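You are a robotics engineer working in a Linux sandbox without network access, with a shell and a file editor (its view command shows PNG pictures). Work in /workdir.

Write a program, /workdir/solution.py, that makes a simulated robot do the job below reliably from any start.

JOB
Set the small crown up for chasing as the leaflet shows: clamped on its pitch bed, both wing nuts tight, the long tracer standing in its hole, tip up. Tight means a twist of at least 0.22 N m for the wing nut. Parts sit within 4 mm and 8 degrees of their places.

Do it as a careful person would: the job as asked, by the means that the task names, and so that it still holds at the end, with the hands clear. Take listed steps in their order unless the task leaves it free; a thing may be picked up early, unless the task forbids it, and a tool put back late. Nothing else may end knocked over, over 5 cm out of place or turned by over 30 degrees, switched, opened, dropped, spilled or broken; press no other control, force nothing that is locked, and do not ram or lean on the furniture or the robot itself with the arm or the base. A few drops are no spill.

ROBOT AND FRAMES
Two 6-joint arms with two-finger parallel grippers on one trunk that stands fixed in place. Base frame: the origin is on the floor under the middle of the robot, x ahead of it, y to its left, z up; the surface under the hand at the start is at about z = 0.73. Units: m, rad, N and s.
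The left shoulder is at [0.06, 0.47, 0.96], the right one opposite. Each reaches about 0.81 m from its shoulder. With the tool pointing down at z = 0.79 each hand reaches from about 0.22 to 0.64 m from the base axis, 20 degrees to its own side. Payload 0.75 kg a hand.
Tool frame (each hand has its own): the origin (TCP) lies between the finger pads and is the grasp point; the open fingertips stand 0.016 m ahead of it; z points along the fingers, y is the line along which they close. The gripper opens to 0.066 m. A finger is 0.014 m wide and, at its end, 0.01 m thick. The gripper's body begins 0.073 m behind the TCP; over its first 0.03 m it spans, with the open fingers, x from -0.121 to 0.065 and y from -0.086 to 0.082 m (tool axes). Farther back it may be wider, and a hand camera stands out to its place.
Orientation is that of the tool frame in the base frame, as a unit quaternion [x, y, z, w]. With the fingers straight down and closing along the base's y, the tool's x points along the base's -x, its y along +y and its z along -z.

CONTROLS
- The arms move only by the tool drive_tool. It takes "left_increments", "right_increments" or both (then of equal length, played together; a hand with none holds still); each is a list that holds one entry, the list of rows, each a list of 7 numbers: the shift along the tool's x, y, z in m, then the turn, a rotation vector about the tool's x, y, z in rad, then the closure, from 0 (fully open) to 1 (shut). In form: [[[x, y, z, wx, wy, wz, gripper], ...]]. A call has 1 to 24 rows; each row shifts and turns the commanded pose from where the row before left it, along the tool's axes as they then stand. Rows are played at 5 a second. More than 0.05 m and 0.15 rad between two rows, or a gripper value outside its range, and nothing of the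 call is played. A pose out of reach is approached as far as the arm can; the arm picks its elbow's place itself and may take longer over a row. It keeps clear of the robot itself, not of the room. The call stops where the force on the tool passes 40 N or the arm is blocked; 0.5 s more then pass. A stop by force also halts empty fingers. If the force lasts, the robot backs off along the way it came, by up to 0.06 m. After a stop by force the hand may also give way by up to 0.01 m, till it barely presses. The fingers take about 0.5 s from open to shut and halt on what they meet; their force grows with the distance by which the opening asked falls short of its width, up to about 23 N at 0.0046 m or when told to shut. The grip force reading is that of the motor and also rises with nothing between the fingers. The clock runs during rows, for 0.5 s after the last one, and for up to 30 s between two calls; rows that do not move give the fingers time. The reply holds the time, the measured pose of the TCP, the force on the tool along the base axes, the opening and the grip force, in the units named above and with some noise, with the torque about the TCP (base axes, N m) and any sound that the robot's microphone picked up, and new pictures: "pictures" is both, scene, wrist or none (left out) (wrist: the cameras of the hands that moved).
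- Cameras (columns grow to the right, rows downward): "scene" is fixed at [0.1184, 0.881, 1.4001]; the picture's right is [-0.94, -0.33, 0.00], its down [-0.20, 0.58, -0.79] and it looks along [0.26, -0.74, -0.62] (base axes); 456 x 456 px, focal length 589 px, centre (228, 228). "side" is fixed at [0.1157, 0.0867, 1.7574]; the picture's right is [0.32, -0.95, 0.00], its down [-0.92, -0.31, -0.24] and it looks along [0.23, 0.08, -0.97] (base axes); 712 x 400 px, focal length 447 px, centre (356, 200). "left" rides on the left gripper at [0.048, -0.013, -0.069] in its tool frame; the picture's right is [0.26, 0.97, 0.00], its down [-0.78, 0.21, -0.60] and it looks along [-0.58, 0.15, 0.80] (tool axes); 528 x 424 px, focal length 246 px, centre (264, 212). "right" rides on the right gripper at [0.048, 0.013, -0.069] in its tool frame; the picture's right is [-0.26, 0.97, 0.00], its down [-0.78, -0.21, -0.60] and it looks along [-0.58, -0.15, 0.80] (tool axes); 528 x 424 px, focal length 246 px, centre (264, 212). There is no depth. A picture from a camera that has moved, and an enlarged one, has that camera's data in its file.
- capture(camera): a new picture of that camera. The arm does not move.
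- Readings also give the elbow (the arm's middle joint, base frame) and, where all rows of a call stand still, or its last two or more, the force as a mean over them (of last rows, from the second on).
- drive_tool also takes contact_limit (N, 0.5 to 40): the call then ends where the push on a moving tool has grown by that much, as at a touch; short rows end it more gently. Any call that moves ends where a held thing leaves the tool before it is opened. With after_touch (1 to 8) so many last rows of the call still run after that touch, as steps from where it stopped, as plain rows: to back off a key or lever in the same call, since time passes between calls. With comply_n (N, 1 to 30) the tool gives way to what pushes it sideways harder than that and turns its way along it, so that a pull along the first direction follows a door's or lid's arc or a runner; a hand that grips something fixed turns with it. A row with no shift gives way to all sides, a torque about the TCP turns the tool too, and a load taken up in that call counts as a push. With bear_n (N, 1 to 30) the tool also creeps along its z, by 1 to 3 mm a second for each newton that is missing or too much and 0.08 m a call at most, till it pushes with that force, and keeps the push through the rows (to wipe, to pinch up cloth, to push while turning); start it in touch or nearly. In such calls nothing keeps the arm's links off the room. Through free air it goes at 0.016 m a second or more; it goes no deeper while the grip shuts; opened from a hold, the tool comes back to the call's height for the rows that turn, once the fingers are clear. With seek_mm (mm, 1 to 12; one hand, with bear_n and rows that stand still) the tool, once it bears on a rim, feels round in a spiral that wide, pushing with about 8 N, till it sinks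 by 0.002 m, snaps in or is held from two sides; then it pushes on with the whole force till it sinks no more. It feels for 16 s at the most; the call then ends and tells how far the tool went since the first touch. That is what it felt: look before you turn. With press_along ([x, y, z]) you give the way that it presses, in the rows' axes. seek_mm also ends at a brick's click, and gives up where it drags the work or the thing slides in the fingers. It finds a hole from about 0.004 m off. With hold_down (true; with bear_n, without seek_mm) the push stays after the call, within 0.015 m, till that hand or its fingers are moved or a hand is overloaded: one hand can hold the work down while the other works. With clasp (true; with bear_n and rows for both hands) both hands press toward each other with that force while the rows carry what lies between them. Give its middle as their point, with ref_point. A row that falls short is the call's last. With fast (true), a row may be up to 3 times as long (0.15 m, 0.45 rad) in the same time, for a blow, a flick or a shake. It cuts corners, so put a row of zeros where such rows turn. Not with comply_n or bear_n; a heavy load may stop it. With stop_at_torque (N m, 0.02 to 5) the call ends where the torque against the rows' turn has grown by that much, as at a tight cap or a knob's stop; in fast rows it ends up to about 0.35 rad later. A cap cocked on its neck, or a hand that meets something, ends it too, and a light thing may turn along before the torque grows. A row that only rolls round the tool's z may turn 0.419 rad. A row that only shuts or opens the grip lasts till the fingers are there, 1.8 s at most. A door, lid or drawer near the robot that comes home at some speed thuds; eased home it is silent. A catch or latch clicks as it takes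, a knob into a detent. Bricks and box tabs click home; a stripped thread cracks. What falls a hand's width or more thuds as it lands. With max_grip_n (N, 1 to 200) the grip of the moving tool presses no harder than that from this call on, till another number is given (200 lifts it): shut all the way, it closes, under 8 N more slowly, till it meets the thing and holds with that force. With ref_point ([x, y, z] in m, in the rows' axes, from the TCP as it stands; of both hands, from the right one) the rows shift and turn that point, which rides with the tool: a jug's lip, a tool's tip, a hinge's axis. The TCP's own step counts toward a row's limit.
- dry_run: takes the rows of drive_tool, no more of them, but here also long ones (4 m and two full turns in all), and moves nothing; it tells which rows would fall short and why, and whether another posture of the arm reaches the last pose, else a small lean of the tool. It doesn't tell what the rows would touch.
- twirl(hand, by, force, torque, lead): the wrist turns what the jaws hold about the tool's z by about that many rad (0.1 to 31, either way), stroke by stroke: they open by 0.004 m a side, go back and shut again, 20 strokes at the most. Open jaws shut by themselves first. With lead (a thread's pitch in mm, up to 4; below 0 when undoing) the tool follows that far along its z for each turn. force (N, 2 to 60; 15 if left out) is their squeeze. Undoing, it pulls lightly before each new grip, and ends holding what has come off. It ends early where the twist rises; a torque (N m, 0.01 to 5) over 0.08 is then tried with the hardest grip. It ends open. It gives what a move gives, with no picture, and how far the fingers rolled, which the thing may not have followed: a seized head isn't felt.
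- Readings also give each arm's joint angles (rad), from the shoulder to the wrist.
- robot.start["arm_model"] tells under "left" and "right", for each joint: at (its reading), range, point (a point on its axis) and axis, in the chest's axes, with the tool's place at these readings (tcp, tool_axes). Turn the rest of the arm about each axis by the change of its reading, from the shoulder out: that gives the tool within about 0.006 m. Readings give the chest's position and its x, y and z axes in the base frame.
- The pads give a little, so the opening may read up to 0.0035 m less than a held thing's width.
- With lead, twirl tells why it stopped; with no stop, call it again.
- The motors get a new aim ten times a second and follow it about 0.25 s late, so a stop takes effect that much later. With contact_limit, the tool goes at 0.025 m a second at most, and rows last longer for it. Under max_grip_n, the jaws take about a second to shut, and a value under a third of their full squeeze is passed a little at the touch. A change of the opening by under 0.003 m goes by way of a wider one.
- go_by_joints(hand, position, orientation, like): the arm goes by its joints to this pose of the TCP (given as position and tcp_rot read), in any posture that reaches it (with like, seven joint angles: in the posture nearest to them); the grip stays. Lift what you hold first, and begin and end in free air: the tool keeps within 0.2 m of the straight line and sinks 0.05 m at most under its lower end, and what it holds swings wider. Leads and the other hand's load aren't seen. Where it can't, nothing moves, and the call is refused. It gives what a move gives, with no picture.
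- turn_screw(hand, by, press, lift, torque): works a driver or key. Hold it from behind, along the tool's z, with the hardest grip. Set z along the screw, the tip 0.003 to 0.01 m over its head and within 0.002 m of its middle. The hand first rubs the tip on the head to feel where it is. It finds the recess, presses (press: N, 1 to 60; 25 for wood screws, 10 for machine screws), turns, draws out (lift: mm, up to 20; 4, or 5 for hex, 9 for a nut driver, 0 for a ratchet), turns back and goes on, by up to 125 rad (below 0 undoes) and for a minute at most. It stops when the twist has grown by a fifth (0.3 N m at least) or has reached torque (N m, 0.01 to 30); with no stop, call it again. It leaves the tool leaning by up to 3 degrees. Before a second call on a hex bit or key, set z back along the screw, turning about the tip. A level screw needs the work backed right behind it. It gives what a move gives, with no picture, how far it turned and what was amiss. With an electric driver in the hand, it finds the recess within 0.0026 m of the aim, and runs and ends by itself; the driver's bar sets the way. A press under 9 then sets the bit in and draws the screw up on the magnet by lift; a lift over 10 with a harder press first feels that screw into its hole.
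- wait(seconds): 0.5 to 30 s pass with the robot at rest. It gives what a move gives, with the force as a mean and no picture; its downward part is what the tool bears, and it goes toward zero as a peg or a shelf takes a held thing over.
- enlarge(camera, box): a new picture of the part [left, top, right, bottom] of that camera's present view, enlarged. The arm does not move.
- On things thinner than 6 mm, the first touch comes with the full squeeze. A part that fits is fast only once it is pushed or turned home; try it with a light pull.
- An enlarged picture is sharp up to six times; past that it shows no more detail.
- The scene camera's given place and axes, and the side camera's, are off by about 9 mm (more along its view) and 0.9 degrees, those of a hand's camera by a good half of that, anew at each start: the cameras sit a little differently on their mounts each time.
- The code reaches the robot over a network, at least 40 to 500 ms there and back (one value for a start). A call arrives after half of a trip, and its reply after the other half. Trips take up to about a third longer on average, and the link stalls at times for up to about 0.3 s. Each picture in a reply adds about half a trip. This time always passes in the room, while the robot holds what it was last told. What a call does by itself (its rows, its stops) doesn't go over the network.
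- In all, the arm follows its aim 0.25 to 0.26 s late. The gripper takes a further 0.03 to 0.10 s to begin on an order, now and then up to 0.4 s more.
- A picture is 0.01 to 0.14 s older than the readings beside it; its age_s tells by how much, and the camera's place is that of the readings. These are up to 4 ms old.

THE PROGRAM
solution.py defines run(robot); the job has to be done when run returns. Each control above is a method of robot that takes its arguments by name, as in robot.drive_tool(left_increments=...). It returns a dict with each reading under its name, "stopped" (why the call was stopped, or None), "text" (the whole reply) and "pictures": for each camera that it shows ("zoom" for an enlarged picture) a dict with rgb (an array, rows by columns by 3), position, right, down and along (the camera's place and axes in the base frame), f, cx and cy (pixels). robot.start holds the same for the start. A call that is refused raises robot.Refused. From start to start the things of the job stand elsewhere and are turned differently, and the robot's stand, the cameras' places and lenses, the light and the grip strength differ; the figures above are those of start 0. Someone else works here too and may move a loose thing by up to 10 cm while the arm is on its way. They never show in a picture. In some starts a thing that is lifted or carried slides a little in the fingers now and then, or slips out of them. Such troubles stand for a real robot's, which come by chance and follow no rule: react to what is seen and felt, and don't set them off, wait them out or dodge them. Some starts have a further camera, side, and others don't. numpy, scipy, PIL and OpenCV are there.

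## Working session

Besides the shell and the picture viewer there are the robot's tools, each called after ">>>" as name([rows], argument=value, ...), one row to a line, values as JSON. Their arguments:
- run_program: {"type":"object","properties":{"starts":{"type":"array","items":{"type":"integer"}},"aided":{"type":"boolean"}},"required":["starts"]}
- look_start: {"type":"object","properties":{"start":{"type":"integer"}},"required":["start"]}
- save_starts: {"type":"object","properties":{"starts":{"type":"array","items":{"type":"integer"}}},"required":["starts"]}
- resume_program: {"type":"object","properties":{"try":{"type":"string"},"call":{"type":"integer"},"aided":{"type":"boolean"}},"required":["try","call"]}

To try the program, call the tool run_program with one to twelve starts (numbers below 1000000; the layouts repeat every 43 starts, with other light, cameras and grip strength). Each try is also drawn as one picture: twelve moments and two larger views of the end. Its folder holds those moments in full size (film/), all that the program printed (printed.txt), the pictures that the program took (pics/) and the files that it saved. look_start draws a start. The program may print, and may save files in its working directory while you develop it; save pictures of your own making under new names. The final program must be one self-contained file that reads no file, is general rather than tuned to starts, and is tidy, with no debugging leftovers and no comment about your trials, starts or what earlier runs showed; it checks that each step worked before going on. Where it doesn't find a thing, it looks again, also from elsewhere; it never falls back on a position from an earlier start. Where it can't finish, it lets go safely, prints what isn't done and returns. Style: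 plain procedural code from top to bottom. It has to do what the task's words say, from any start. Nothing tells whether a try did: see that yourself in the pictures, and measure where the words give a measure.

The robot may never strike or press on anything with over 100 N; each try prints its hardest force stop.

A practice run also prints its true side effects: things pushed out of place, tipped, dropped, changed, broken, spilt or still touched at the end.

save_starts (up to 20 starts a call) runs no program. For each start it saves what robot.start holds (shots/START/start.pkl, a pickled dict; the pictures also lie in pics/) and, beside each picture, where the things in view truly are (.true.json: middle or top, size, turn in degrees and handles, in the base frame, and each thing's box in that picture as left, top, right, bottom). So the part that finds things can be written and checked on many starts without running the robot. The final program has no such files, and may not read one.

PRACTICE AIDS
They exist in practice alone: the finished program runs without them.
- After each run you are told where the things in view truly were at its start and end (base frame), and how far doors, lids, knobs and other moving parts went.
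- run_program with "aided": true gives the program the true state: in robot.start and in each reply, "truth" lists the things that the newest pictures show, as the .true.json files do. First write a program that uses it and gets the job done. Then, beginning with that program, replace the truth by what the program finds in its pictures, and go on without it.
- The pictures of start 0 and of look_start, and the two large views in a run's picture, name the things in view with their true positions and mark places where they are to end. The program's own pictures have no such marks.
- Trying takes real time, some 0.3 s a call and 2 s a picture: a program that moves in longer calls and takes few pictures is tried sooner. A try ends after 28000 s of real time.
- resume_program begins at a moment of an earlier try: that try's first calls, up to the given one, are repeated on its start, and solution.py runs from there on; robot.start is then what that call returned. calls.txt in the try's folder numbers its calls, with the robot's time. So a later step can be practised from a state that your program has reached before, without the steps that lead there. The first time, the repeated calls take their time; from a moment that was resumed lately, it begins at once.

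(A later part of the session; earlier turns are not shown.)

```bash
cd /workdir; cat > tab2.py <<'E'
import json,glob,pickle,os
import numpy as np
def truth(s):
    th={}
    for f in glob.glob(f'shots/{s}/pics/*.true.json'):
        for t in json.load(open(f))['things']:
            th[(t['name'],tuple(t['centre']))]=t
    return [th[k] for k in sorted(th)]
if __name__=='__main__':
  for s in range(48):
    th=truth(s)
    d=pickle.load(open(f'shots/{s}/start.pkl','rb'))
    g=lambda n:[t for t in th if t['name']==n]
    c=g('chasing clamp')[0]; c0=np.array(c['centre'][:2])
    f=lambda t:'(%.3f %.3f z%.3f y%d t%d)'%(*(np.array(t['centre'][:2])-c0),t['centre'][2],t['yaw'],t['tilt'])
    print(s,'S' if 'side' in d['pictures'] else '-',c['centre'],c['yaw'],'bed',*map(f,g('pitch bed')),'bar',*map(f,g('clamp bar')),'nut',*map(f,g('wing nut')), '|',*map(f,g('long tracer')),*map(f,g('small pitch-filled crown')))
  names=set()
  for s in range(48):
    names|={t['name'] for t in truth(s)}
  print(names)
E
python3 tab2.py
```

```text
0 S [0.367, 0.202, 0.807] -90.0 bed (0.156 0.039 z0.760 y-58 t0) bar (0.129 -0.197 z0.756 y-126 t13) nut (-0.039 -0.233 z0.756 y-20 t0) (0.218 -0.299 z0.756 y4 t0) | (0.133 -0.285 z0.764 y-90 t90) (-0.040 0.245 z0.780 y0 t90)
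1 S [0.367, 0.102, 0.807] -90.0 bed (0.183 0.102 z0.760 y110 t0) bar (-0.022 -0.242 z0.752 y46 t0) nut (-0.055 -0.152 z0.756 y-2 t0) (0.190 -0.124 z0.756 y-36 t0) | (0.133 -0.285 z0.764 y-90 t90) (-0.040 0.245 z0.780 y0 t90)
2 S [0.367, 0.002, 0.807] -90.0 bed (0.098 0.327 z0.760 y17 t0) bar (0.159 -0.067 z0.752 y-16 t0) nut (-0.044 -0.295 z0.756 y126 t0) (0.043 -0.282 z0.756 y30 t0) | (0.133 -0.285 z0.764 y-90 t90) (-0.040 0.245 z0.780 y0 t90)
3 S [0.417, 0.052, 0.807] -90.0 bed (0.081 0.184 z0.760 y175 t0) bar (0.020 -0.190 z0.761 y-90 t0) nut (-0.061 -0.322 z0.756 y34 t0) (0.204 -0.155 z0.756 y-128 t0) | (0.133 -0.285 z0.764 y-90 t90) (-0.040 0.245 z0.780 y0 t90)
4 S [0.367, 0.002, 0.807] -90.0 bed (0.043 0.302 z0.760 y-83 t0) bar (-0.024 -0.297 z0.752 y-126 t0) nut (0.114 -0.347 z0.756 y71 t0) (0.130 -0.187 z0.756 y99 t0) | (0.133 -0.285 z0.764 y-90 t90) (-0.040 0.245 z0.780 y0 t90)
5 S [0.417, 0.002, 0.807] -90.0 bed (0.134 0.226 z0.760 y-116 t0) bar (0.020 -0.190 z0.761 y-90 t0) nut (0.055 -0.242 z0.756 y-99 t0) (0.146 -0.069 z0.756 y132 t0) | (0.133 -0.285 z0.764 y-90 t90) (-0.040 0.245 z0.780 y0 t90)
6 S [0.417, 0.052, 0.807] -90.0 bed (0.083 0.297 z0.760 y-144 t0) bar (0.057 -0.326 z0.752 y-83 t0) nut (0.055 -0.240 z0.756 y-98 t0) (0.181 -0.047 z0.756 y-15 t0) | (0.133 -0.285 z0.764 y-90 t90) (-0.040 0.245 z0.780 y0 t90)
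7 S [0.367, 0.002, 0.807] -90.0 bed (0.168 0.312 z0.760 y-34 t0) bar (0.186 -0.072 z0.752 y172 t0) nut (0.002 -0.281 z0.756 y92 t0) (0.126 -0.238 z0.756 y145 t0) | (0.133 -0.285 z0.764 y-90 t90) (-0.040 0.245 z0.780 y0 t90)
8 S [0.417, 0.002, 0.807] -90.0 bed (0.125 0.265 z0.760 y137 t0) bar (0.020 -0.190 z0.761 y-90 t0) nut (0.072 -0.236 z0.756 y-144 t0) (0.125 -0.341 z0.756 y46 t0) | (0.133 -0.285 z0.764 y-90 t90) (-0.040 0.245 z0.780 y0 t90)
9 S [0.417, -0.048, 0.807] -90.0 bed (0.109 0.196 z0.760 y165 t0) bar (0.155 -0.132 z0.752 y153 t0) nut (-0.116 -0.316 z0.756 y7 t0) (-0.097 -0.206 z0.756 y-23 t0) | (0.133 -0.285 z0.764 y-90 t90) (-0.040 0.245 z0.780 y0 t90)
10 S [0.367, 0.002, 0.807] -90.0 bed (0.177 0.279 z0.760 y-81 t0) bar (0.145 -0.210 z0.752 y-56 t0) nut (0.112 -0.361 z0.756 y-7 t0) (0.151 -0.059 z0.756 y171 t0) | (0.133 -0.285 z0.764 y-90 t90) (-0.040 0.245 z0.780 y0 t90)
11 S [0.417, 0.052, 0.807] -90.0 bed (0.125 0.309 z0.760 y-153 t0) bar (0.020 -0.190 z0.761 y-90 t0) nut (-0.074 -0.354 z0.756 y-54 t0) (-0.023 -0.300 z0.756 y141 t0) | (0.133 -0.285 z0.764 y-90 t90) (-0.040 0.245 z0.780 y0 t90)
12 S [0.417, 0.052, 0.807] -90.0 bed (0.095 0.221 z0.760 y14 t0) bar (-0.016 -0.239 z0.752 y-90 t0) nut (-0.124 -0.187 z0.756 y100 t0) (0.207 -0.183 z0.756 y-7 t0) | (0.133 -0.285 z0.764 y-90 t90) (-0.040 0.245 z0.780 y0 t90)
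13 S [0.417, 0.002, 0.807] -90.0 bed (0.044 0.222 z0.760 y-99 t0) bar (0.136 -0.140 z0.752 y-7 t0) nut (-0.041 -0.149 z0.756 y9 t0) (0.192 -0.149 z0.756 y89 t0) | (0.133 -0.285 z0.764 y-90 t90) (-0.040 0.245 z0.780 y0 t90)
14 S [0.367, 0.202, 0.807] -90.0 bed (0.166 -0.044 z0.760 y-95 t0) bar (0.043 -0.228 z0.756 y-94 t13) nut (-0.073 -0.254 z0.756 y-105 t0) (-0.044 -0.381 z0.741 y26 t0) | (0.133 -0.285 z0.764 y-90 t90) (-0.040 0.245 z0.780 y0 t90)
15 S [0.417, -0.048, 0.807] -90.0 bed (0.045 0.198 z0.760 y-86 t0) bar (0.137 -0.108 z0.752 y-168 t0) nut (-0.023 -0.244 z0.756 y132 t0) (0.043 -0.254 z0.756 y16 t0) | (0.133 -0.285 z0.764 y-90 t90) (-0.040 0.245 z0.780 y0 t90)
16 S [0.467, 0.102, 0.807] -90.0 bed (0.165 0.280 z0.760 y123 t0) bar (0.020 -0.190 z0.761 y-90 t0) nut (0.017 -0.300 z0.756 y-110 t0) (0.089 -0.355 z0.756 y-90 t0) | (0.133 -0.285 z0.764 y-90 t90) (-0.040 0.245 z0.780 y0 t90)
17 S [0.367, 0.002, 0.807] -90.0 bed (0.169 0.259 z0.760 y130 t0) bar (0.110 -0.357 z0.752 y-89 t0) nut (-0.055 -0.225 z0.756 y-131 t0) (0.185 -0.109 z0.756 y130 t0) | (0.133 -0.285 z0.764 y-90 t90) (-0.040 0.245 z0.780 y0 t90)
18 S [0.417, -0.048, 0.807] -90.0 bed (0.096 0.195 z0.760 y97 t0) bar (0.104 -0.209 z0.752 y125 t0) nut (-0.053 -0.247 z0.756 y152 t0) (-0.031 -0.399 z0.738 y-3 t98) | (0.133 -0.285 z0.764 y-90 t90) (-0.040 0.245 z0.780 y0 t90)
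19 S [0.367, 0.002, 0.807] -90.0 bed (0.155 0.244 z0.760 y41 t0) bar (0.000 -0.265 z0.756 y141 t11) nut (0.006 -0.389 z0.738 y35 t98) (0.139 -0.161 z0.756 y81 t0) | (0.133 -0.285 z0.764 y-90 t90) (-0.040 0.245 z0.780 y0 t90)
20 S [0.467, 0.102, 0.807] -90.0 bed (0.114 0.310 z0.760 y108 t0) bar (-0.011 -0.350 z0.752 y93 t0) nut (-0.110 -0.225 z0.756 y169 t0) (0.142 -0.324 z0.756 y-1 t0) | (0.133 -0.285 z0.764 y-90 t90) (-0.040 0.245 z0.780 y0 t90)
21 S [0.367, 0.002, 0.807] -90.0 bed (0.060 0.262 z0.760 y111 t0) bar (0.040 -0.234 z0.752 y-87 t0) nut (0.124 -0.066 z0.756 y172 t0) (0.162 -0.119 z0.756 y-113 t0) | (0.133 -0.285 z0.764 y-90 t90) (-0.040 0.245 z0.780 y0 t90)
22 S [0.417, 0.052, 0.807] -90.0 bed (0.136 0.183 z0.760 y90 t0) bar (-0.041 -0.342 z0.752 y91 t0) nut (-0.007 -0.153 z0.756 y-165 t0) (0.127 -0.332 z0.756 y-50 t0) | (0.133 -0.285 z0.764 y-90 t90) (-0.040 0.245 z0.780 y0 t90)
23 S [0.367, -0.098, 0.807] -90.0 bed (0.080 0.223 z0.760 y-38 t0) bar (-0.005 -0.351 z0.752 y-97 t0) nut (0.015 -0.147 z0.756 y176 t0) (0.215 -0.285 z0.756 y-101 t0) | (0.133 -0.285 z0.764 y-90 t90) (-0.040 0.245 z0.780 y0 t90)
24 S [0.467, 0.102, 0.807] -90.0 bed (0.142 0.184 z0.760 y164 t0) bar (0.028 -0.239 z0.752 y-80 t0) nut (-0.071 -0.310 z0.756 y26 t0) (0.185 -0.343 z0.756 y-40 t0) | (0.133 -0.285 z0.764 y-90 t90) (-0.040 0.245 z0.780 y0 t90)
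25 S [0.417, -0.048, 0.807] -90.0 bed (0.118 0.286 z0.760 y-151 t0) bar (0.128 -0.113 z0.752 y1 t0) nut (-0.104 -0.171 z0.756 y-90 t0) (-0.038 -0.398 z0.738 y-3 t98) | (0.133 -0.285 z0.764 y-90 t90) (-0.040 0.245 z0.780 y0 t90)
26 S [0.367, 0.002, 0.807] -90.0 bed (0.081 0.236 z0.760 y21 t0) bar (0.162 -0.095 z0.752 y30 t0) nut (-0.091 -0.298 z0.756 y175 t0) (0.048 -0.244 z0.756 y-62 t0) | (0.133 -0.285 z0.764 y-90 t90) (-0.040 0.245 z0.780 y0 t90)
27 S [0.367, 0.002, 0.807] -90.0 bed (0.064 0.235 z0.760 y178 t0) bar (-0.025 -0.261 z0.752 y57 t0) nut (0.131 -0.115 z0.756 y-74 t0) (0.172 -0.249 z0.756 y176 t0) | (0.133 -0.285 z0.764 y-90 t90) (-0.040 0.245 z0.780 y0 t90)
28 S [0.367, 0.002, 0.807] -90.0 bed (0.124 0.312 z0.760 y-124 t0) bar (0.130 -0.233 z0.752 y101 t0) nut (-0.032 -0.154 z0.756 y168 t0) (0.046 -0.304 z0.756 y-14 t0) | (0.133 -0.285 z0.764 y-90 t90) (-0.040 0.245 z0.780 y0 t90)
29 S [0.367, 0.052, 0.807] -90.0 bed (0.104 0.318 z0.760 y-165 t0) bar (0.020 -0.190 z0.761 y-90 t0) nut (-0.086 -0.317 z0.756 y-171 t0) (0.090 -0.250 z0.756 y-27 t0) | (0.133 -0.285 z0.764 y-90 t90) (-0.040 0.245 z0.780 y0 t90)
30 S [0.417, -0.048, 0.807] -90.0 bed (0.061 0.351 z0.760 y-89 t0) bar (0.020 -0.190 z0.761 y-90 t0) nut (-0.120 -0.226 z0.756 y-34 t0) (-0.095 -0.284 z0.756 y-61 t0) | (0.133 -0.285 z0.764 y-90 t90) (-0.040 0.245 z0.780 y0 t90)
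31 S [0.417, 0.102, 0.807] -90.0 bed (0.180 0.248 z0.760 y94 t0) bar (-0.011 -0.250 z0.752 y98 t0) nut (-0.130 -0.142 z0.756 y-91 t0) (-0.024 -0.334 z0.756 y144 t0) | (0.133 -0.285 z0.764 y-90 t90) (-0.040 0.245 z0.780 y0 t90)
32 S [0.417, -0.048, 0.807] -90.0 bed (0.129 0.228 z0.760 y-36 t0) bar (0.129 -0.244 z0.752 y-98 t0) nut (-0.047 -0.322 z0.756 y-56 t0) (0.147 -0.093 z0.756 y-57 t0) | (0.133 -0.285 z0.764 y-90 t90) (-0.040 0.245 z0.780 y0 t90)
33 S [0.367, -0.048, 0.807] -90.0 bed (0.160 0.101 z0.760 y136 t0) bar (0.155 -0.121 z0.752 y23 t0) nut (0.032 -0.213 z0.756 y81 t0) (0.142 -0.366 z0.756 y15 t0) | (0.133 -0.285 z0.764 y-90 t90) (-0.040 0.245 z0.780 y0 t90)
34 S [0.367, -0.098, 0.807] -90.0 bed (0.112 0.284 z0.760 y-84 t0) bar (0.015 -0.267 z0.756 y150 t7) nut (0.104 -0.386 z0.738 y7 t98) (0.152 -0.222 z0.756 y-4 t0) | (0.133 -0.285 z0.764 y-90 t90) (-0.040 0.245 z0.780 y0 t90)
35 S [0.417, -0.098, 0.807] -90.0 bed (0.138 0.206 z0.760 y159 t0) bar (-0.036 -0.250 z0.752 y-70 t0) nut (0.080 -0.337 z0.756 y83 t0) (0.129 -0.236 z0.756 y38 t0) | (0.133 -0.285 z0.764 y-90 t90) (-0.040 0.245 z0.780 y0 t90)
36 S [0.367, 0.002, 0.807] -90.0 bed (0.086 0.274 z0.760 y61 t0) bar (0.102 -0.180 z0.758 y79 t6) nut (0.126 -0.369 z0.756 y-112 t0) (0.135 0.017 z0.756 y156 t0) | (0.133 -0.285 z0.764 y-90 t90) (-0.040 0.245 z0.780 y0 t90)
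37 S [0.467, 0.052, 0.807] -90.0 bed (0.135 0.310 z0.760 y34 t0) bar (-0.028 -0.268 z0.757 y-174 t5) nut (0.052 -0.270 z0.756 y-121 t0) (0.109 -0.337 z0.756 y162 t0) | (0.133 -0.285 z0.764 y-90 t90) (-0.040 0.245 z0.780 y0 t90)
38 S [0.367, 0.002, 0.807] -90.0 bed (0.139 0.280 z0.760 y-155 t0) bar (0.000 -0.293 z0.752 y6 t0) nut (0.097 -0.244 z0.756 y166 t0) (0.195 -0.162 z0.756 y3 t0) | (0.133 -0.285 z0.764 y-90 t90) (-0.040 0.245 z0.780 y0 t90)
39 S [0.417, -0.098, 0.807] -90.0 bed (0.088 0.324 z0.760 y-100 t0) bar (0.020 -0.190 z0.761 y-90 t0) nut (0.001 -0.349 z0.756 y-127 t0) (0.202 -0.174 z0.756 y19 t0) | (0.133 -0.285 z0.764 y-90 t90) (-0.040 0.245 z0.780 y0 t90)
40 S [0.417, 0.002, 0.807] -90.0 bed (0.113 0.286 z0.760 y39 t0) bar (0.020 -0.190 z0.761 y-90 t0) nut (0.152 -0.023 z0.756 y39 t0) (0.159 -0.175 z0.756 y-18 t0) | (0.133 -0.285 z0.764 y-90 t90) (-0.040 0.245 z0.780 y0 t90)
41 S [0.367, 0.002, 0.807] -90.0 bed (0.047 0.306 z0.760 y-107 t0) bar (0.155 -0.179 z0.752 y170 t0) nut (-0.101 -0.341 z0.756 y95 t0) (0.037 -0.318 z0.756 y6 t0) | (0.132 -0.285 z0.764 y-90 t90) (-0.040 0.245 z0.780 y0 t90)
42 S [0.417, -0.048, 0.807] -90.0 bed (0.072 0.330 z0.760 y-31 t0) bar (0.020 -0.190 z0.761 y-90 t0) nut (0.087 -0.367 z0.756 y-112 t0) (0.196 -0.133 z0.756 y146 t0) | (0.133 -0.285 z0.764 y-90 t90) (-0.040 0.245 z0.780 y0 t90)
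43 S [0.367, 0.202, 0.807] -90.0 bed (0.156 0.039 z0.760 y-58 t0) bar (0.129 -0.197 z0.756 y-126 t13) nut (-0.039 -0.233 z0.756 y-20 t0) (0.218 -0.299 z0.756 y4 t0) | (0.133 -0.285 z0.764 y-90 t90) (-0.040 0.245 z0.780 y0 t90)
44 S [0.367, 0.102, 0.807] -90.0 bed (0.183 0.102 z0.760 y110 t0) bar (-0.022 -0.242 z0.752 y46 t0) nut (-0.055 -0.152 z0.756 y-2 t0) (0.190 -0.124 z0.756 y-36 t0) | (0.133 -0.285 z0.764 y-90 t90) (-0.040 0.245 z0.780 y0 t90)
45 S [0.367, 0.002, 0.807] -90.0 bed (0.098 0.327 z0.760 y17 t0) bar (0.159 -0.067 z0.752 y-15 t0) nut (-0.044 -0.295 z0.756 y126 t0) (0.043 -0.282 z0.756 y30 t0) | (0.133 -0.285 z0.764 y-90 t90) (-0.040 0.245 z0.780 y0 t90)
46 S [0.417, 0.052, 0.807] -90.0 bed (0.081 0.184 z0.760 y175 t0) bar (0.020 -0.190 z0.761 y-90 t0) nut (-0.061 -0.322 z0.756 y34 t0) (0.204 -0.155 z0.756 y-128 t0) | (0.133 -0.285 z0.764 y-90 t90) (-0.040 0.245 z0.780 y0 t90)
47 S [0.367, 0.002, 0.807] -90.0 bed (0.043 0.302 z0.760 y-83 t0) bar (-0.024 -0.297 z0.752 y-126 t0) nut (0.114 -0.347 z0.756 y71 t0) (0.130 -0.187 z0.756 y99 t0) | (0.133 -0.285 z0.764 y-90 t90) (-0.040 0.245 z0.780 y0 t90)
{'wing nut', 'plate block', 'blue name plate', 'clamp bar', 'grey work board', 'pitch bed', 'chasing clamp', 'leaflet', 'red name plate', 'yellow name plate', 'small pitch-filled crown', 'long tracer'}
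```

```bash
cd /workdir; cat > solution.py <<'E'
import numpy as np
from PIL import Image
def run(robot):
    st=robot.start
    for cam in ('side','scene'):
        if cam not in st['pictures']: continue
        for t in st['truth']:
            pass
    print(st['truth'])
    boxes={'side':[[330,0,440,62],[430,0,550,70],[330,45,440,105],[420,55,540,125]]}
    for i,b in enumerate(boxes['side']):
        r=robot.enlarge(camera='side',box=b)
        p=r['pictures']['zoom']
        print(p['rgb'].shape,p['f'],p['cx'],p['cy'], r['clock'] if 'clock' in r else r.keys())
    for b in ([0,30,150,180],[0,140,150,290],[140,200,300,350],[140,340,230,440],[160,140,310,230],[100,220,170,300]):
        r=robot.enlarge(camera='scene',box=b)
        p=r['pictures']['zoom']
        print(p['rgb'].shape,p['f'],p['cx'],p['cy'],r['text'])
E
```

```text
(no output)
```

>>> run_program(starts=[0], aided=true)

```text
start 0: the program ran to its end; ended at 1 s after 10 calls; force stops 0; side effects: none; picture: runs/004_start0/film.png
truly, at the start (base frame, m): pitch bed middle [0.523, 0.241, 0.76], turned -58.0 degrees; small pitch-filled crown middle [0.327, 0.447, 0.78], turned 0.0 degrees; clamp bar middle [0.496, 0.005, 0.756], turned -126.0 degrees; long tracer middle [0.5, -0.083, 0.764], turned -90.0 degrees; wing nut middle [0.328, -0.031, 0.756], turned -20.0 degrees; wing nut middle [0.585, -0.097, 0.756], turned 4.0 degrees; chasing clamp middle [0.367, 0.202, 0.807], turned -90.0 degrees; grey work board middle [0.402, 0.202, 0.747], turned -90.0 degrees
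truly, at the end (base frame, m): pitch bed middle [0.523, 0.241, 0.76], turned -58.0 degrees; small pitch-filled crown middle [0.327, 0.447, 0.78], turned 0.0 degrees; clamp bar middle [0.496, 0.005, 0.756], turned -126.0 degrees; long tracer middle [0.5, -0.083, 0.764], turned -90.0 degrees; wing nut middle [0.328, -0.031, 0.756], turned -20.0 degrees; wing nut middle [0.585, -0.097, 0.756], turned 4.0 degrees; chasing clamp middle [0.367, 0.202, 0.807], turned -90.0 degrees; grey work board middle [0.402, 0.202, 0.747], turned -90.0 degrees
[{'name': 'pitch bed', 'centre': [0.523, 0.241, 0.76], 'size': [0.11, 0.056, 0.03], 'yaw': -58.0, 'tilt': 0, 'foot_top_z': [0.745, 0.775]}, {'name': 'small pitch-filled crown', 'centre': [0.327, 0.447, 0.78], 'size': [0.058, 0.058, 0.094], 'yaw': 0.0, 'tilt': 90, 'foot_top_z': [0.751, 0.809]}, {'name': 'clamp bar', 'centre': [0.496, 0.005, 0.756], 'size': [0.024, 0.165, 0.015], 'yaw': -126.0, 'tilt': 13, 'foot_top_z': [0.742, 0.77]}, {'name': 'long tracer', 'centre': [0.5, -0.083, 0.764], 'size': [0.01, 0.01, 0.095], 'yaw': -90.0, 'tilt': 90, 'foot_top_z': [0.759, 0.769]}, {'name': 'wing nut', 'centre': [0.328, -0.031, 0.756], 'size': [0.041, 0.019, 0.022], 'yaw': -20.0, 'tilt': 0, 'foot_top_z': [0.745, 0.767]}, {'name': 'wing nut', 'centre': [0.585, -0.097, 0.756], 'size': [0.041, 0.019, 0.022], 'yaw': 4.0, 'tilt': 0, 'foot_top_z': [0.745, 0.767]}, {'name': 'chasing clamp', 'centre': [0.367, 0.202, 0.807], 'size': [0.244, 0.174, 0.124], 'yaw': -90.0, 'tilt': 0, 'foot_top_z': [0.745, 0.868]}, {'name': 'grey work board', 'centre': [0.402, 0.202, 0.747], 'size': [0.74, 0.37, 0.035], 'yaw': -90.0, 'tilt': 0, 'foot_top_z': [0.73, 0.765]}]
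(400, 712, 3) 2885.0 168.9 1290.3 dict_keys(['stopped', 'text', '6.45 times; it has an f, cx and cy of its own', 'truth', 'pictures'])
(400, 712, 3) 2555.3 -409.7 1142.9 dict_keys(['stopped', 'text', '5.71 times; it has an f, cx and cy of its own', 'truth', 'pictures'])
(400, 712, 3) 2894.4 168.3 1009.1 dict_keys(['stopped', 'text', '6.47 times; it has an f, cx and cy of its own', 'truth', 'pictures'])
(400, 712, 3) 2555.3 -352.6 828.6 dict_keys(['stopped', 'text', '5.71 times; it has an f, cx and cy of its own', 'truth', 'pictures'])
(456, 456, 3) 1790.5 693.1 601.9 3.04 times; it has an f, cx and cy of its own
(456, 456, 3) 1790.5 693.1 267.5 3.04 times; it has an f, cx and cy of its own
(456, 456, 3) 1678.6 250.8 94.0 2.85 times; it has an f, cx and cy of its own
(456, 456, 3) 2685.7 424.1 -510.7 4.56 times; it has an f, cx and cy of its own
(456, 456, 3) 1790.5 206.7 358.7 3.04 times; it has an f, cx and cy of its own
(456, 456, 3) 3357.1 758.1 45.6 5.70 times; it has an f, cx and cy of its own
```

```bash
cd /workdir; ls -R runs/004_start0; cat runs/004_start0/calls.txt; python3 -c "
from PIL import Image
import glob
f=sorted(glob.glob('runs/004_start0/pics/*zoom*.png'))
print(f)
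im=Image.new('RGB',(1424,800))
for i in range(4): im.paste(Image.open(f[i]),((i%2)*712,(i//2)*400))
im.save('pics/a.png')
im=Image.new('RGB',(456*3,912))
for i in range(6): im.paste(Image.open(f[4+i]),((i%3)*456,(i//3)*456))
im.save('pics/b.png')
"
```

```text
runs/004_start0:
calls.txt
film
film.png
pics
printed.txt
solution.py

runs/004_start0/film:
00_0s.png
01_0s.png
02_0s.png
03_0s.png
04_0s.png
05_0s.png
06_1s.png
07_1s.png
08_1s.png
09_1s.png
10_1s.png
11_1s.png

runs/004_start0/pics:
000_left.json
000_left.png
000_right.json
000_right.png
000_scene.json
000_scene.png
000_side.json
000_side.png
001_zoom.json
001_zoom.png
002_zoom.json
002_zoom.png
003_zoom.json
003_zoom.png
004_zoom.json
004_zoom.png
005_zoom.json
005_zoom.png
006_zoom.json
006_zoom.png
007_zoom.json
007_zoom.png
008_zoom.json
008_zoom.png
009_zoom.json
009_zoom.png
010_zoom.json
010_zoom.png
1 0.1 s enlarge
2 0.2 s enlarge
3 0.3 s enlarge
4 0.5 s enlarge
5 0.6 s enlarge
6 0.7 s enlarge
7 0.8 s enlarge
8 0.9 s enlarge
9 1.0 s enlarge
10 1.1 s enlarge
['runs/004_start0/pics/001_zoom.png', 'runs/004_start0/pics/002_zoom.png', 'runs/004_start0/pics/003_zoom.png', 'runs/004_start0/pics/004_zoom.png', 'runs/004_start0/pics/005_zoom.png', 'runs/004_start0/pics/006_zoom.png', 'runs/004_start0/pics/007_zoom.png', 'runs/004_start0/pics/008_zoom.png', 'runs/004_start0/pics/009_zoom.png', 'runs/004_start0/pics/010_zoom.png']
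```

View /workdir/pics/a.png

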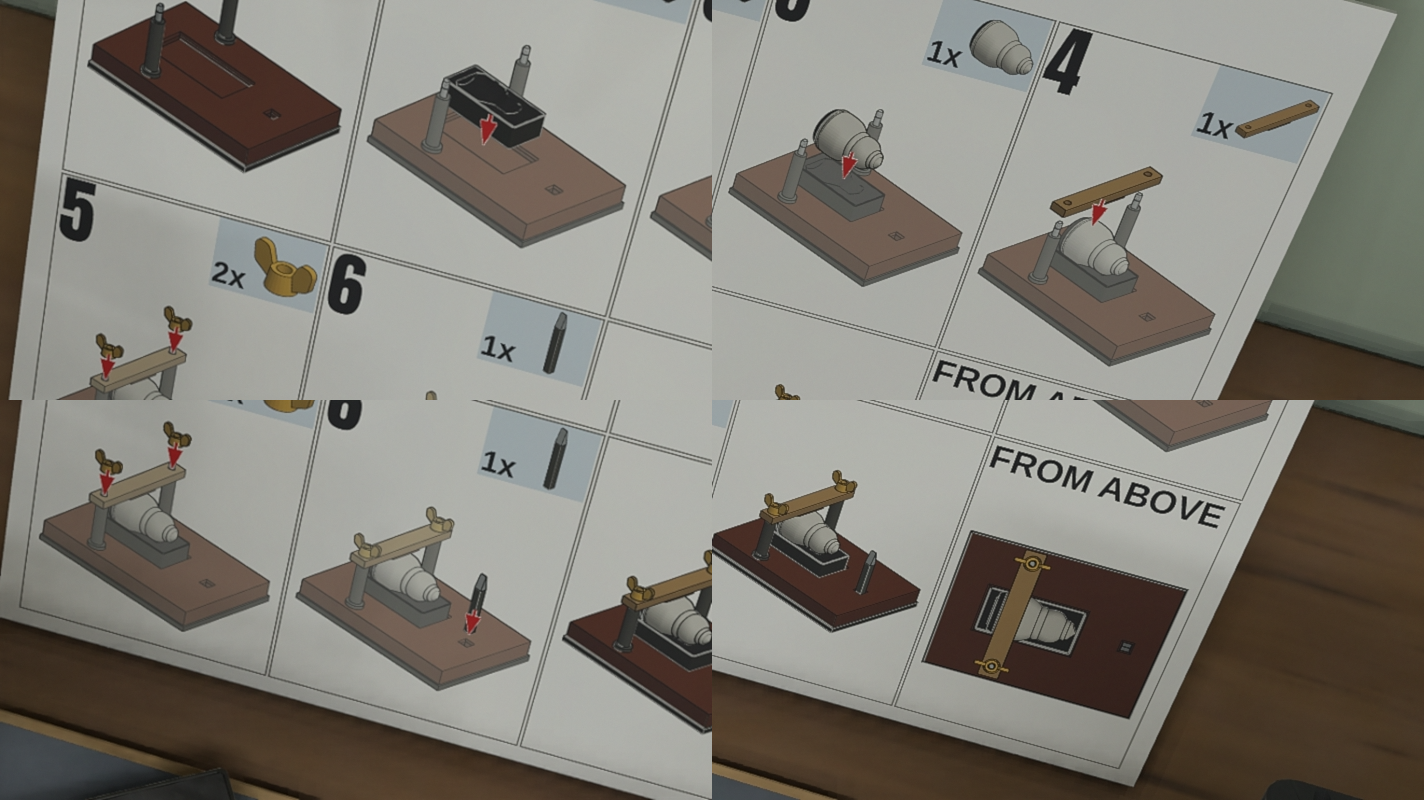

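View /workdir/pics/b.png

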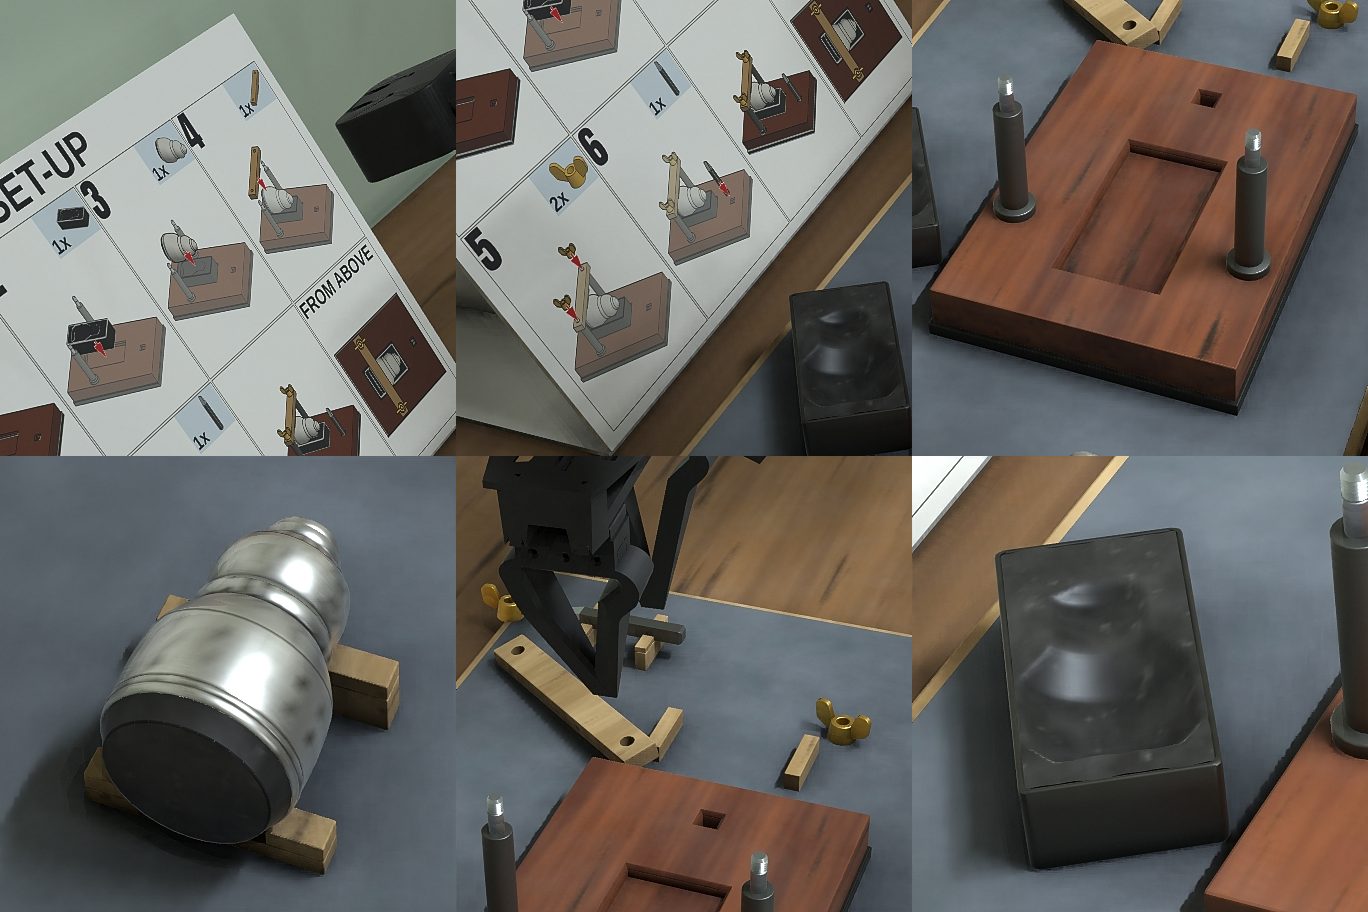

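```bash
cd /workdir; cat > mont.py <<'E'
from PIL import Image, ImageDraw
import numpy as np, sys
def mont(ims, cols, out, scale=1.0, labels=None):
    ims=[Image.open(i).convert('RGB') if isinstance(i,str) else (Image.fromarray(np.ascontiguousarray(i)) if isinstance(i,np.ndarray) else i) for i in ims]
    ims=[i.convert('RGB') for i in ims]
    if scale!=1: ims=[i.resize((int(i.width*scale),int(i.height*scale)),Image.LANCZOS if scale<1 else Image.BICUBIC) for i in ims]
    w=max(i.width for i in ims); h=max(i.height for i in ims)
    rows=(len(ims)+cols-1)//cols
    M=Image.new('RGB',(w*cols,h*rows))
    d=ImageDraw.Draw(M)
    for k,i in enumerate(ims):
        M.paste(i,((k%cols)*w,(k//cols)*h))
        if labels: d.text(((k%cols)*w+3,(k//cols)*h+3),str(labels[k]),fill=(255,255,0))
    M.save(out)
E
python3 -c "
from mont import *
import pickle
L=lambda s,c: pickle.load(open(f'shots/{s}/start.pkl','rb'))['pictures'][c]['rgb']
S=[1,2,3,9,13,14,18,19,25,34,36,37]
mont([L(s,'side') for s in S],3,'pics/a.png',0.8,S)
mont([L(s,'scene') for s in S],4,'pics/b.png',0.8,S)
"
```

```text
(no output)
```

View /workdir/pics/a.png

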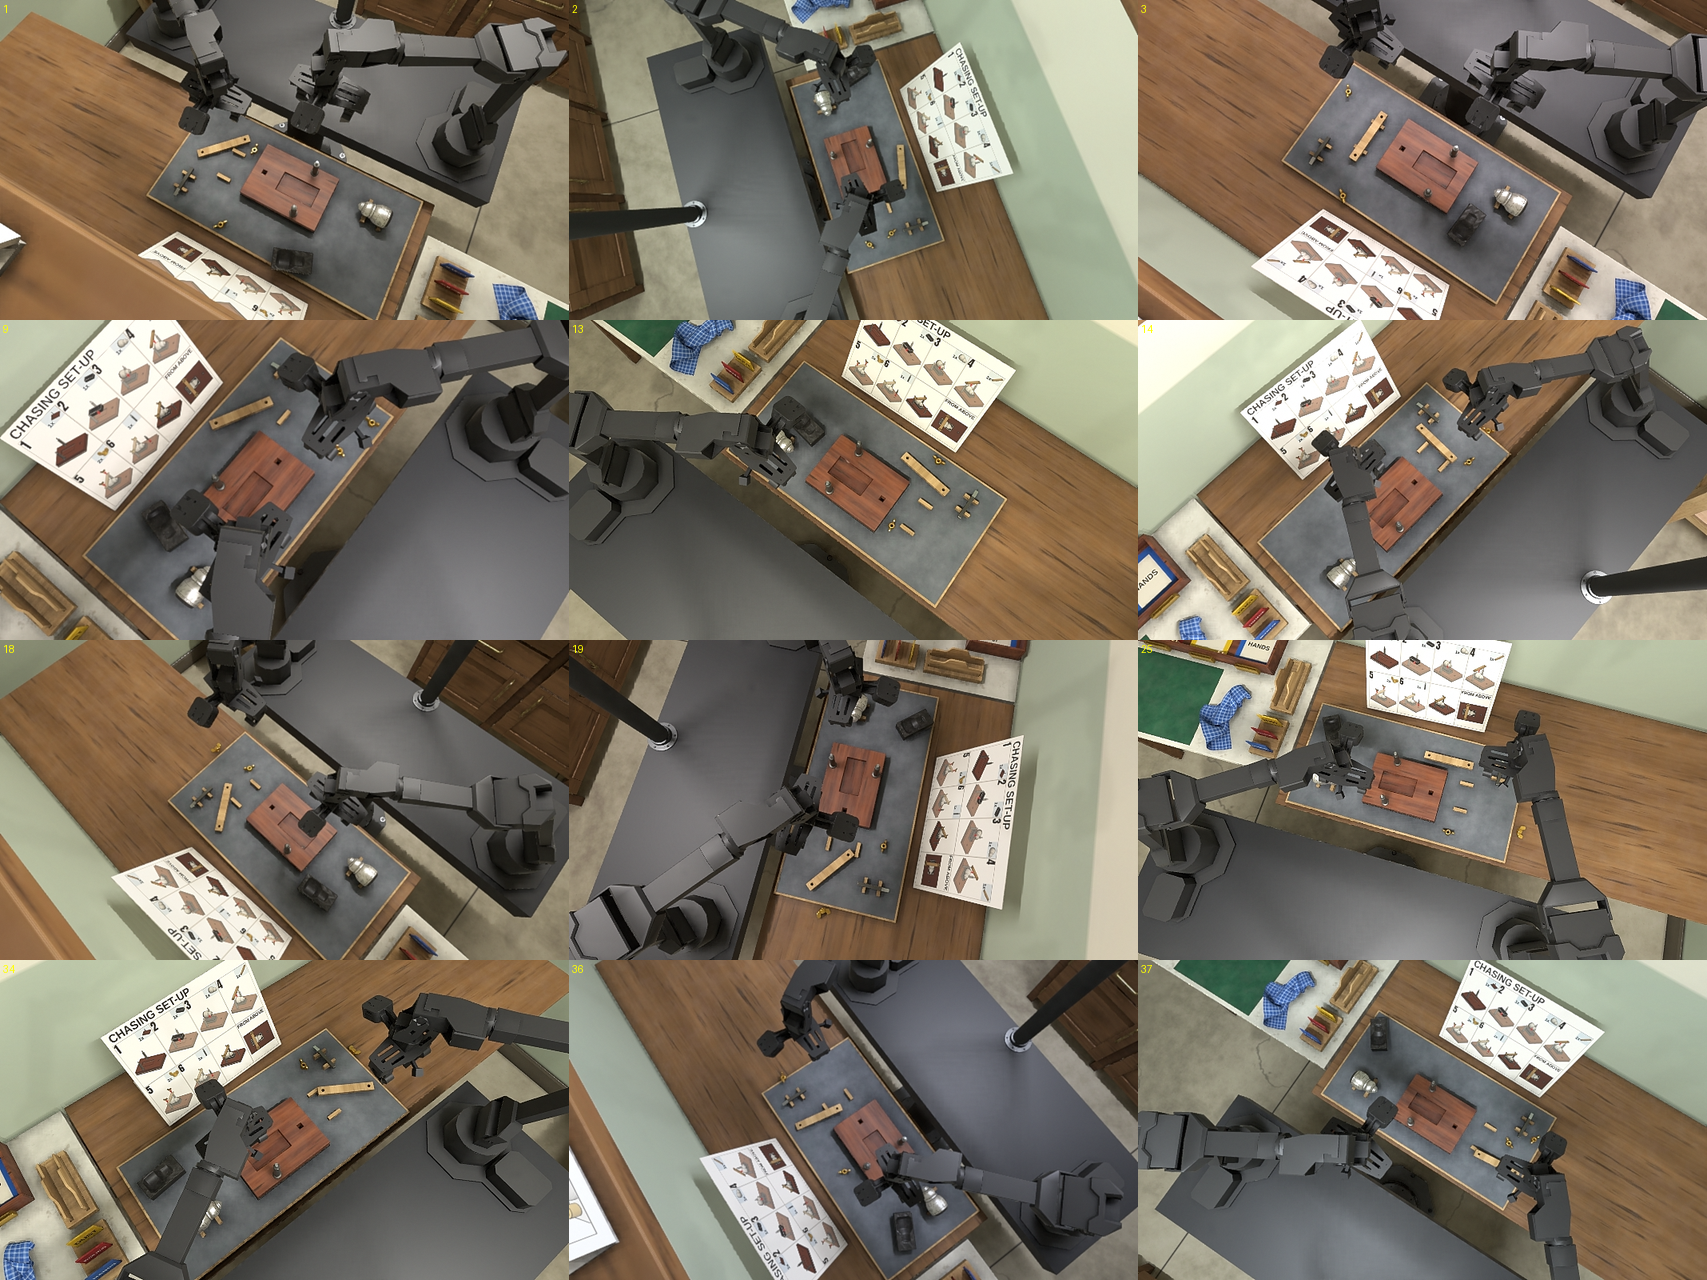

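View /workdir/pics/b.png

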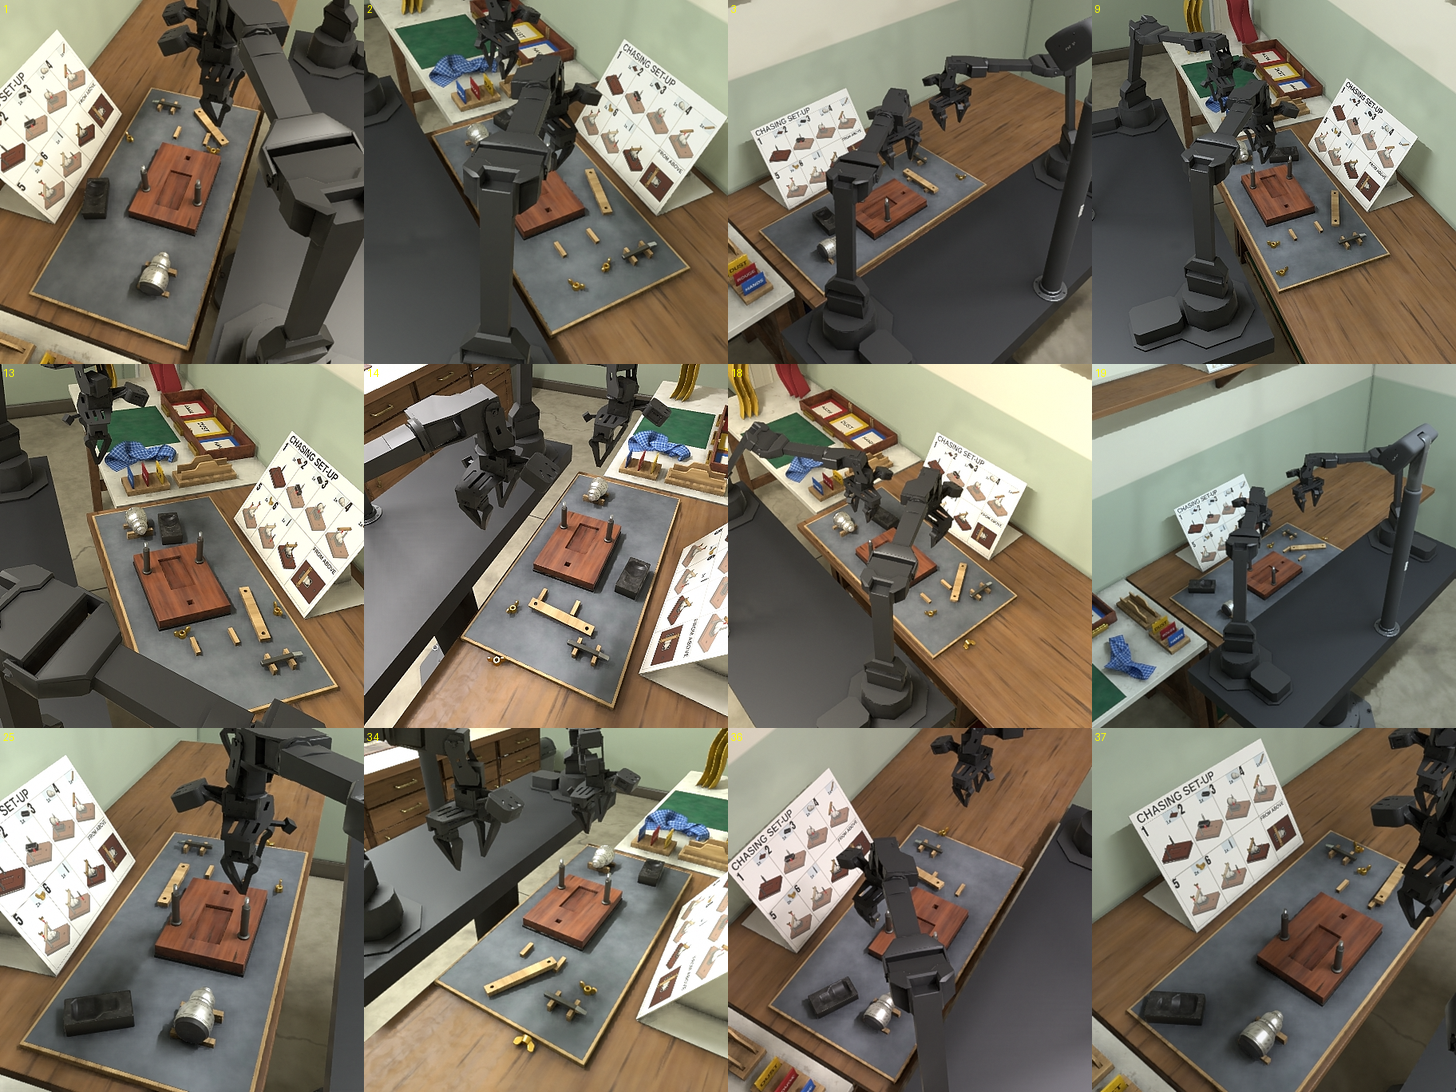

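```bash
cd /workdir
cat > devlib.py <<'E'
import numpy as np, pickle, time
from scipy.spatial.transform import Rotation as Rot
LOG=[]
def call(robot,name,**kw):
    r=getattr(robot,name)(**kw)
    LOG.append((name,kw,r))
    return r
def save():
    pickle.dump(LOG,open('log.pkl','wb'))
def T(R,p):
    M=np.eye(4); M[:3,:3]=R; M[:3,3]=p; return M
def pose(r,h):
    return T(Rot.from_quat(r[h+'_tcp_rot']).as_matrix(),r[h+'_position'])
DOWN=np.diag([-1.,1,-1])
def down(yaw=0,pitch=0,roll=0):
    return Rot.from_euler('xyz',[roll,pitch,yaw],degrees=True).as_matrix()@DOWN
def rows(A,B,g,step=0.03,turn=0.12):
    d=B[:3,3]-A[:3,3]; w=Rot.from_matrix(A[:3,:3].T@B[:3,:3]).as_rotvec()
    n=max(1,int(np.ceil(max(np.linalg.norm(d)/step,np.linalg.norm(w)/turn))))
    out=[];R=A[:3,:3]
    for i in range(n):
        out.append([*(R.T@d/n),*(w/n),g]); R=R@Rot.from_rotvec(w/n).as_matrix()
    return [[float(x) for x in r] for r in out]
def drive(robot,h,rw,**kw):
    while rw:
        r=call(robot,'drive_tool',**{h+'_increments':[rw[:24]]},**(kw if len(rw)<=24 else {k:v for k,v in kw.items() if k!='pictures'})); rw=rw[24:]
        if r['stopped']: print('STOP',r['stopped']); break
    return r
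def show(r,h,tag=''):
    P=pose(r,h); e=Rot.from_matrix(P[:3,:3]@DOWN.T).as_euler('xyz',degrees=True)
    print(tag,r['clock'],np.round(P[:3,3]*1000,1),np.round(e,2),r[h+'_force'],r[h+'_torque'],r[h+'_finger_gap'],r[h+'_gripper_force'],r['stopped'] or '')
E
cat devlib.py > solution.py; cat >> solution.py <<'E'
def run(robot):
    r=robot.start; LOG.append(('start',{},r))
    h='left'
    show(r,h,'start')
    for i in range(3):
        r=drive(robot,h,[[0,0,0,0,0,0,0]]); show(r,h,'zero')
    print(r['text']); print([k for k in r])
    P=pose(r,h)
    G=T(down(0),[0.40,0.10,0.93])
    r=drive(robot,h,rows(P,G,0),pictures='wrist'); show(r,h,'go .40 .10 .93'); print(r['text'])
    r=call(robot,'wait',seconds=1); show(r,h,'wait')
    for i in range(2):
        r=drive(robot,h,[[0,0,0,0,0,0,0]]); show(r,h,'zero')
    for ax in range(3):
        for sg in (1,-1):
            for i in range(6):
                d=[0.]*7; d[ax]=sg*0.001
                r=drive(robot,h,[d]); show(r,h,f'ax{ax} {sg}')
    for ax in range(3,6):
        for sg in (1,-1):
            for i in range(3):
                d=[0.]*7; d[ax]=sg*0.01
                r=drive(robot,h,[d]); show(r,h,f'ax{ax} {sg}')
    r=call(robot,'dry_run',left_increments=[[[0,0,0.05,0,0,0,0],[-0.6,0,0,0,0,0,0]]]); print(r['text'],list(r))
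    r=call(robot,'go_by_joints',hand=h,position=[0.4,0.2,0.95],orientation=[0,1,0,0]); show(r,h,'gbj'); print(r['text'])
    r=call(robot,'capture',camera='left'); print(r['text'],list(r))
    r=call(robot,'enlarge',camera='left',box=[176,141,352,282]); print(r['text'],list(r)); print({k:v for k,v in r['pictures']['zoom'].items() if k!='rgb'})
    save()
E
```

```text
(no output)
```

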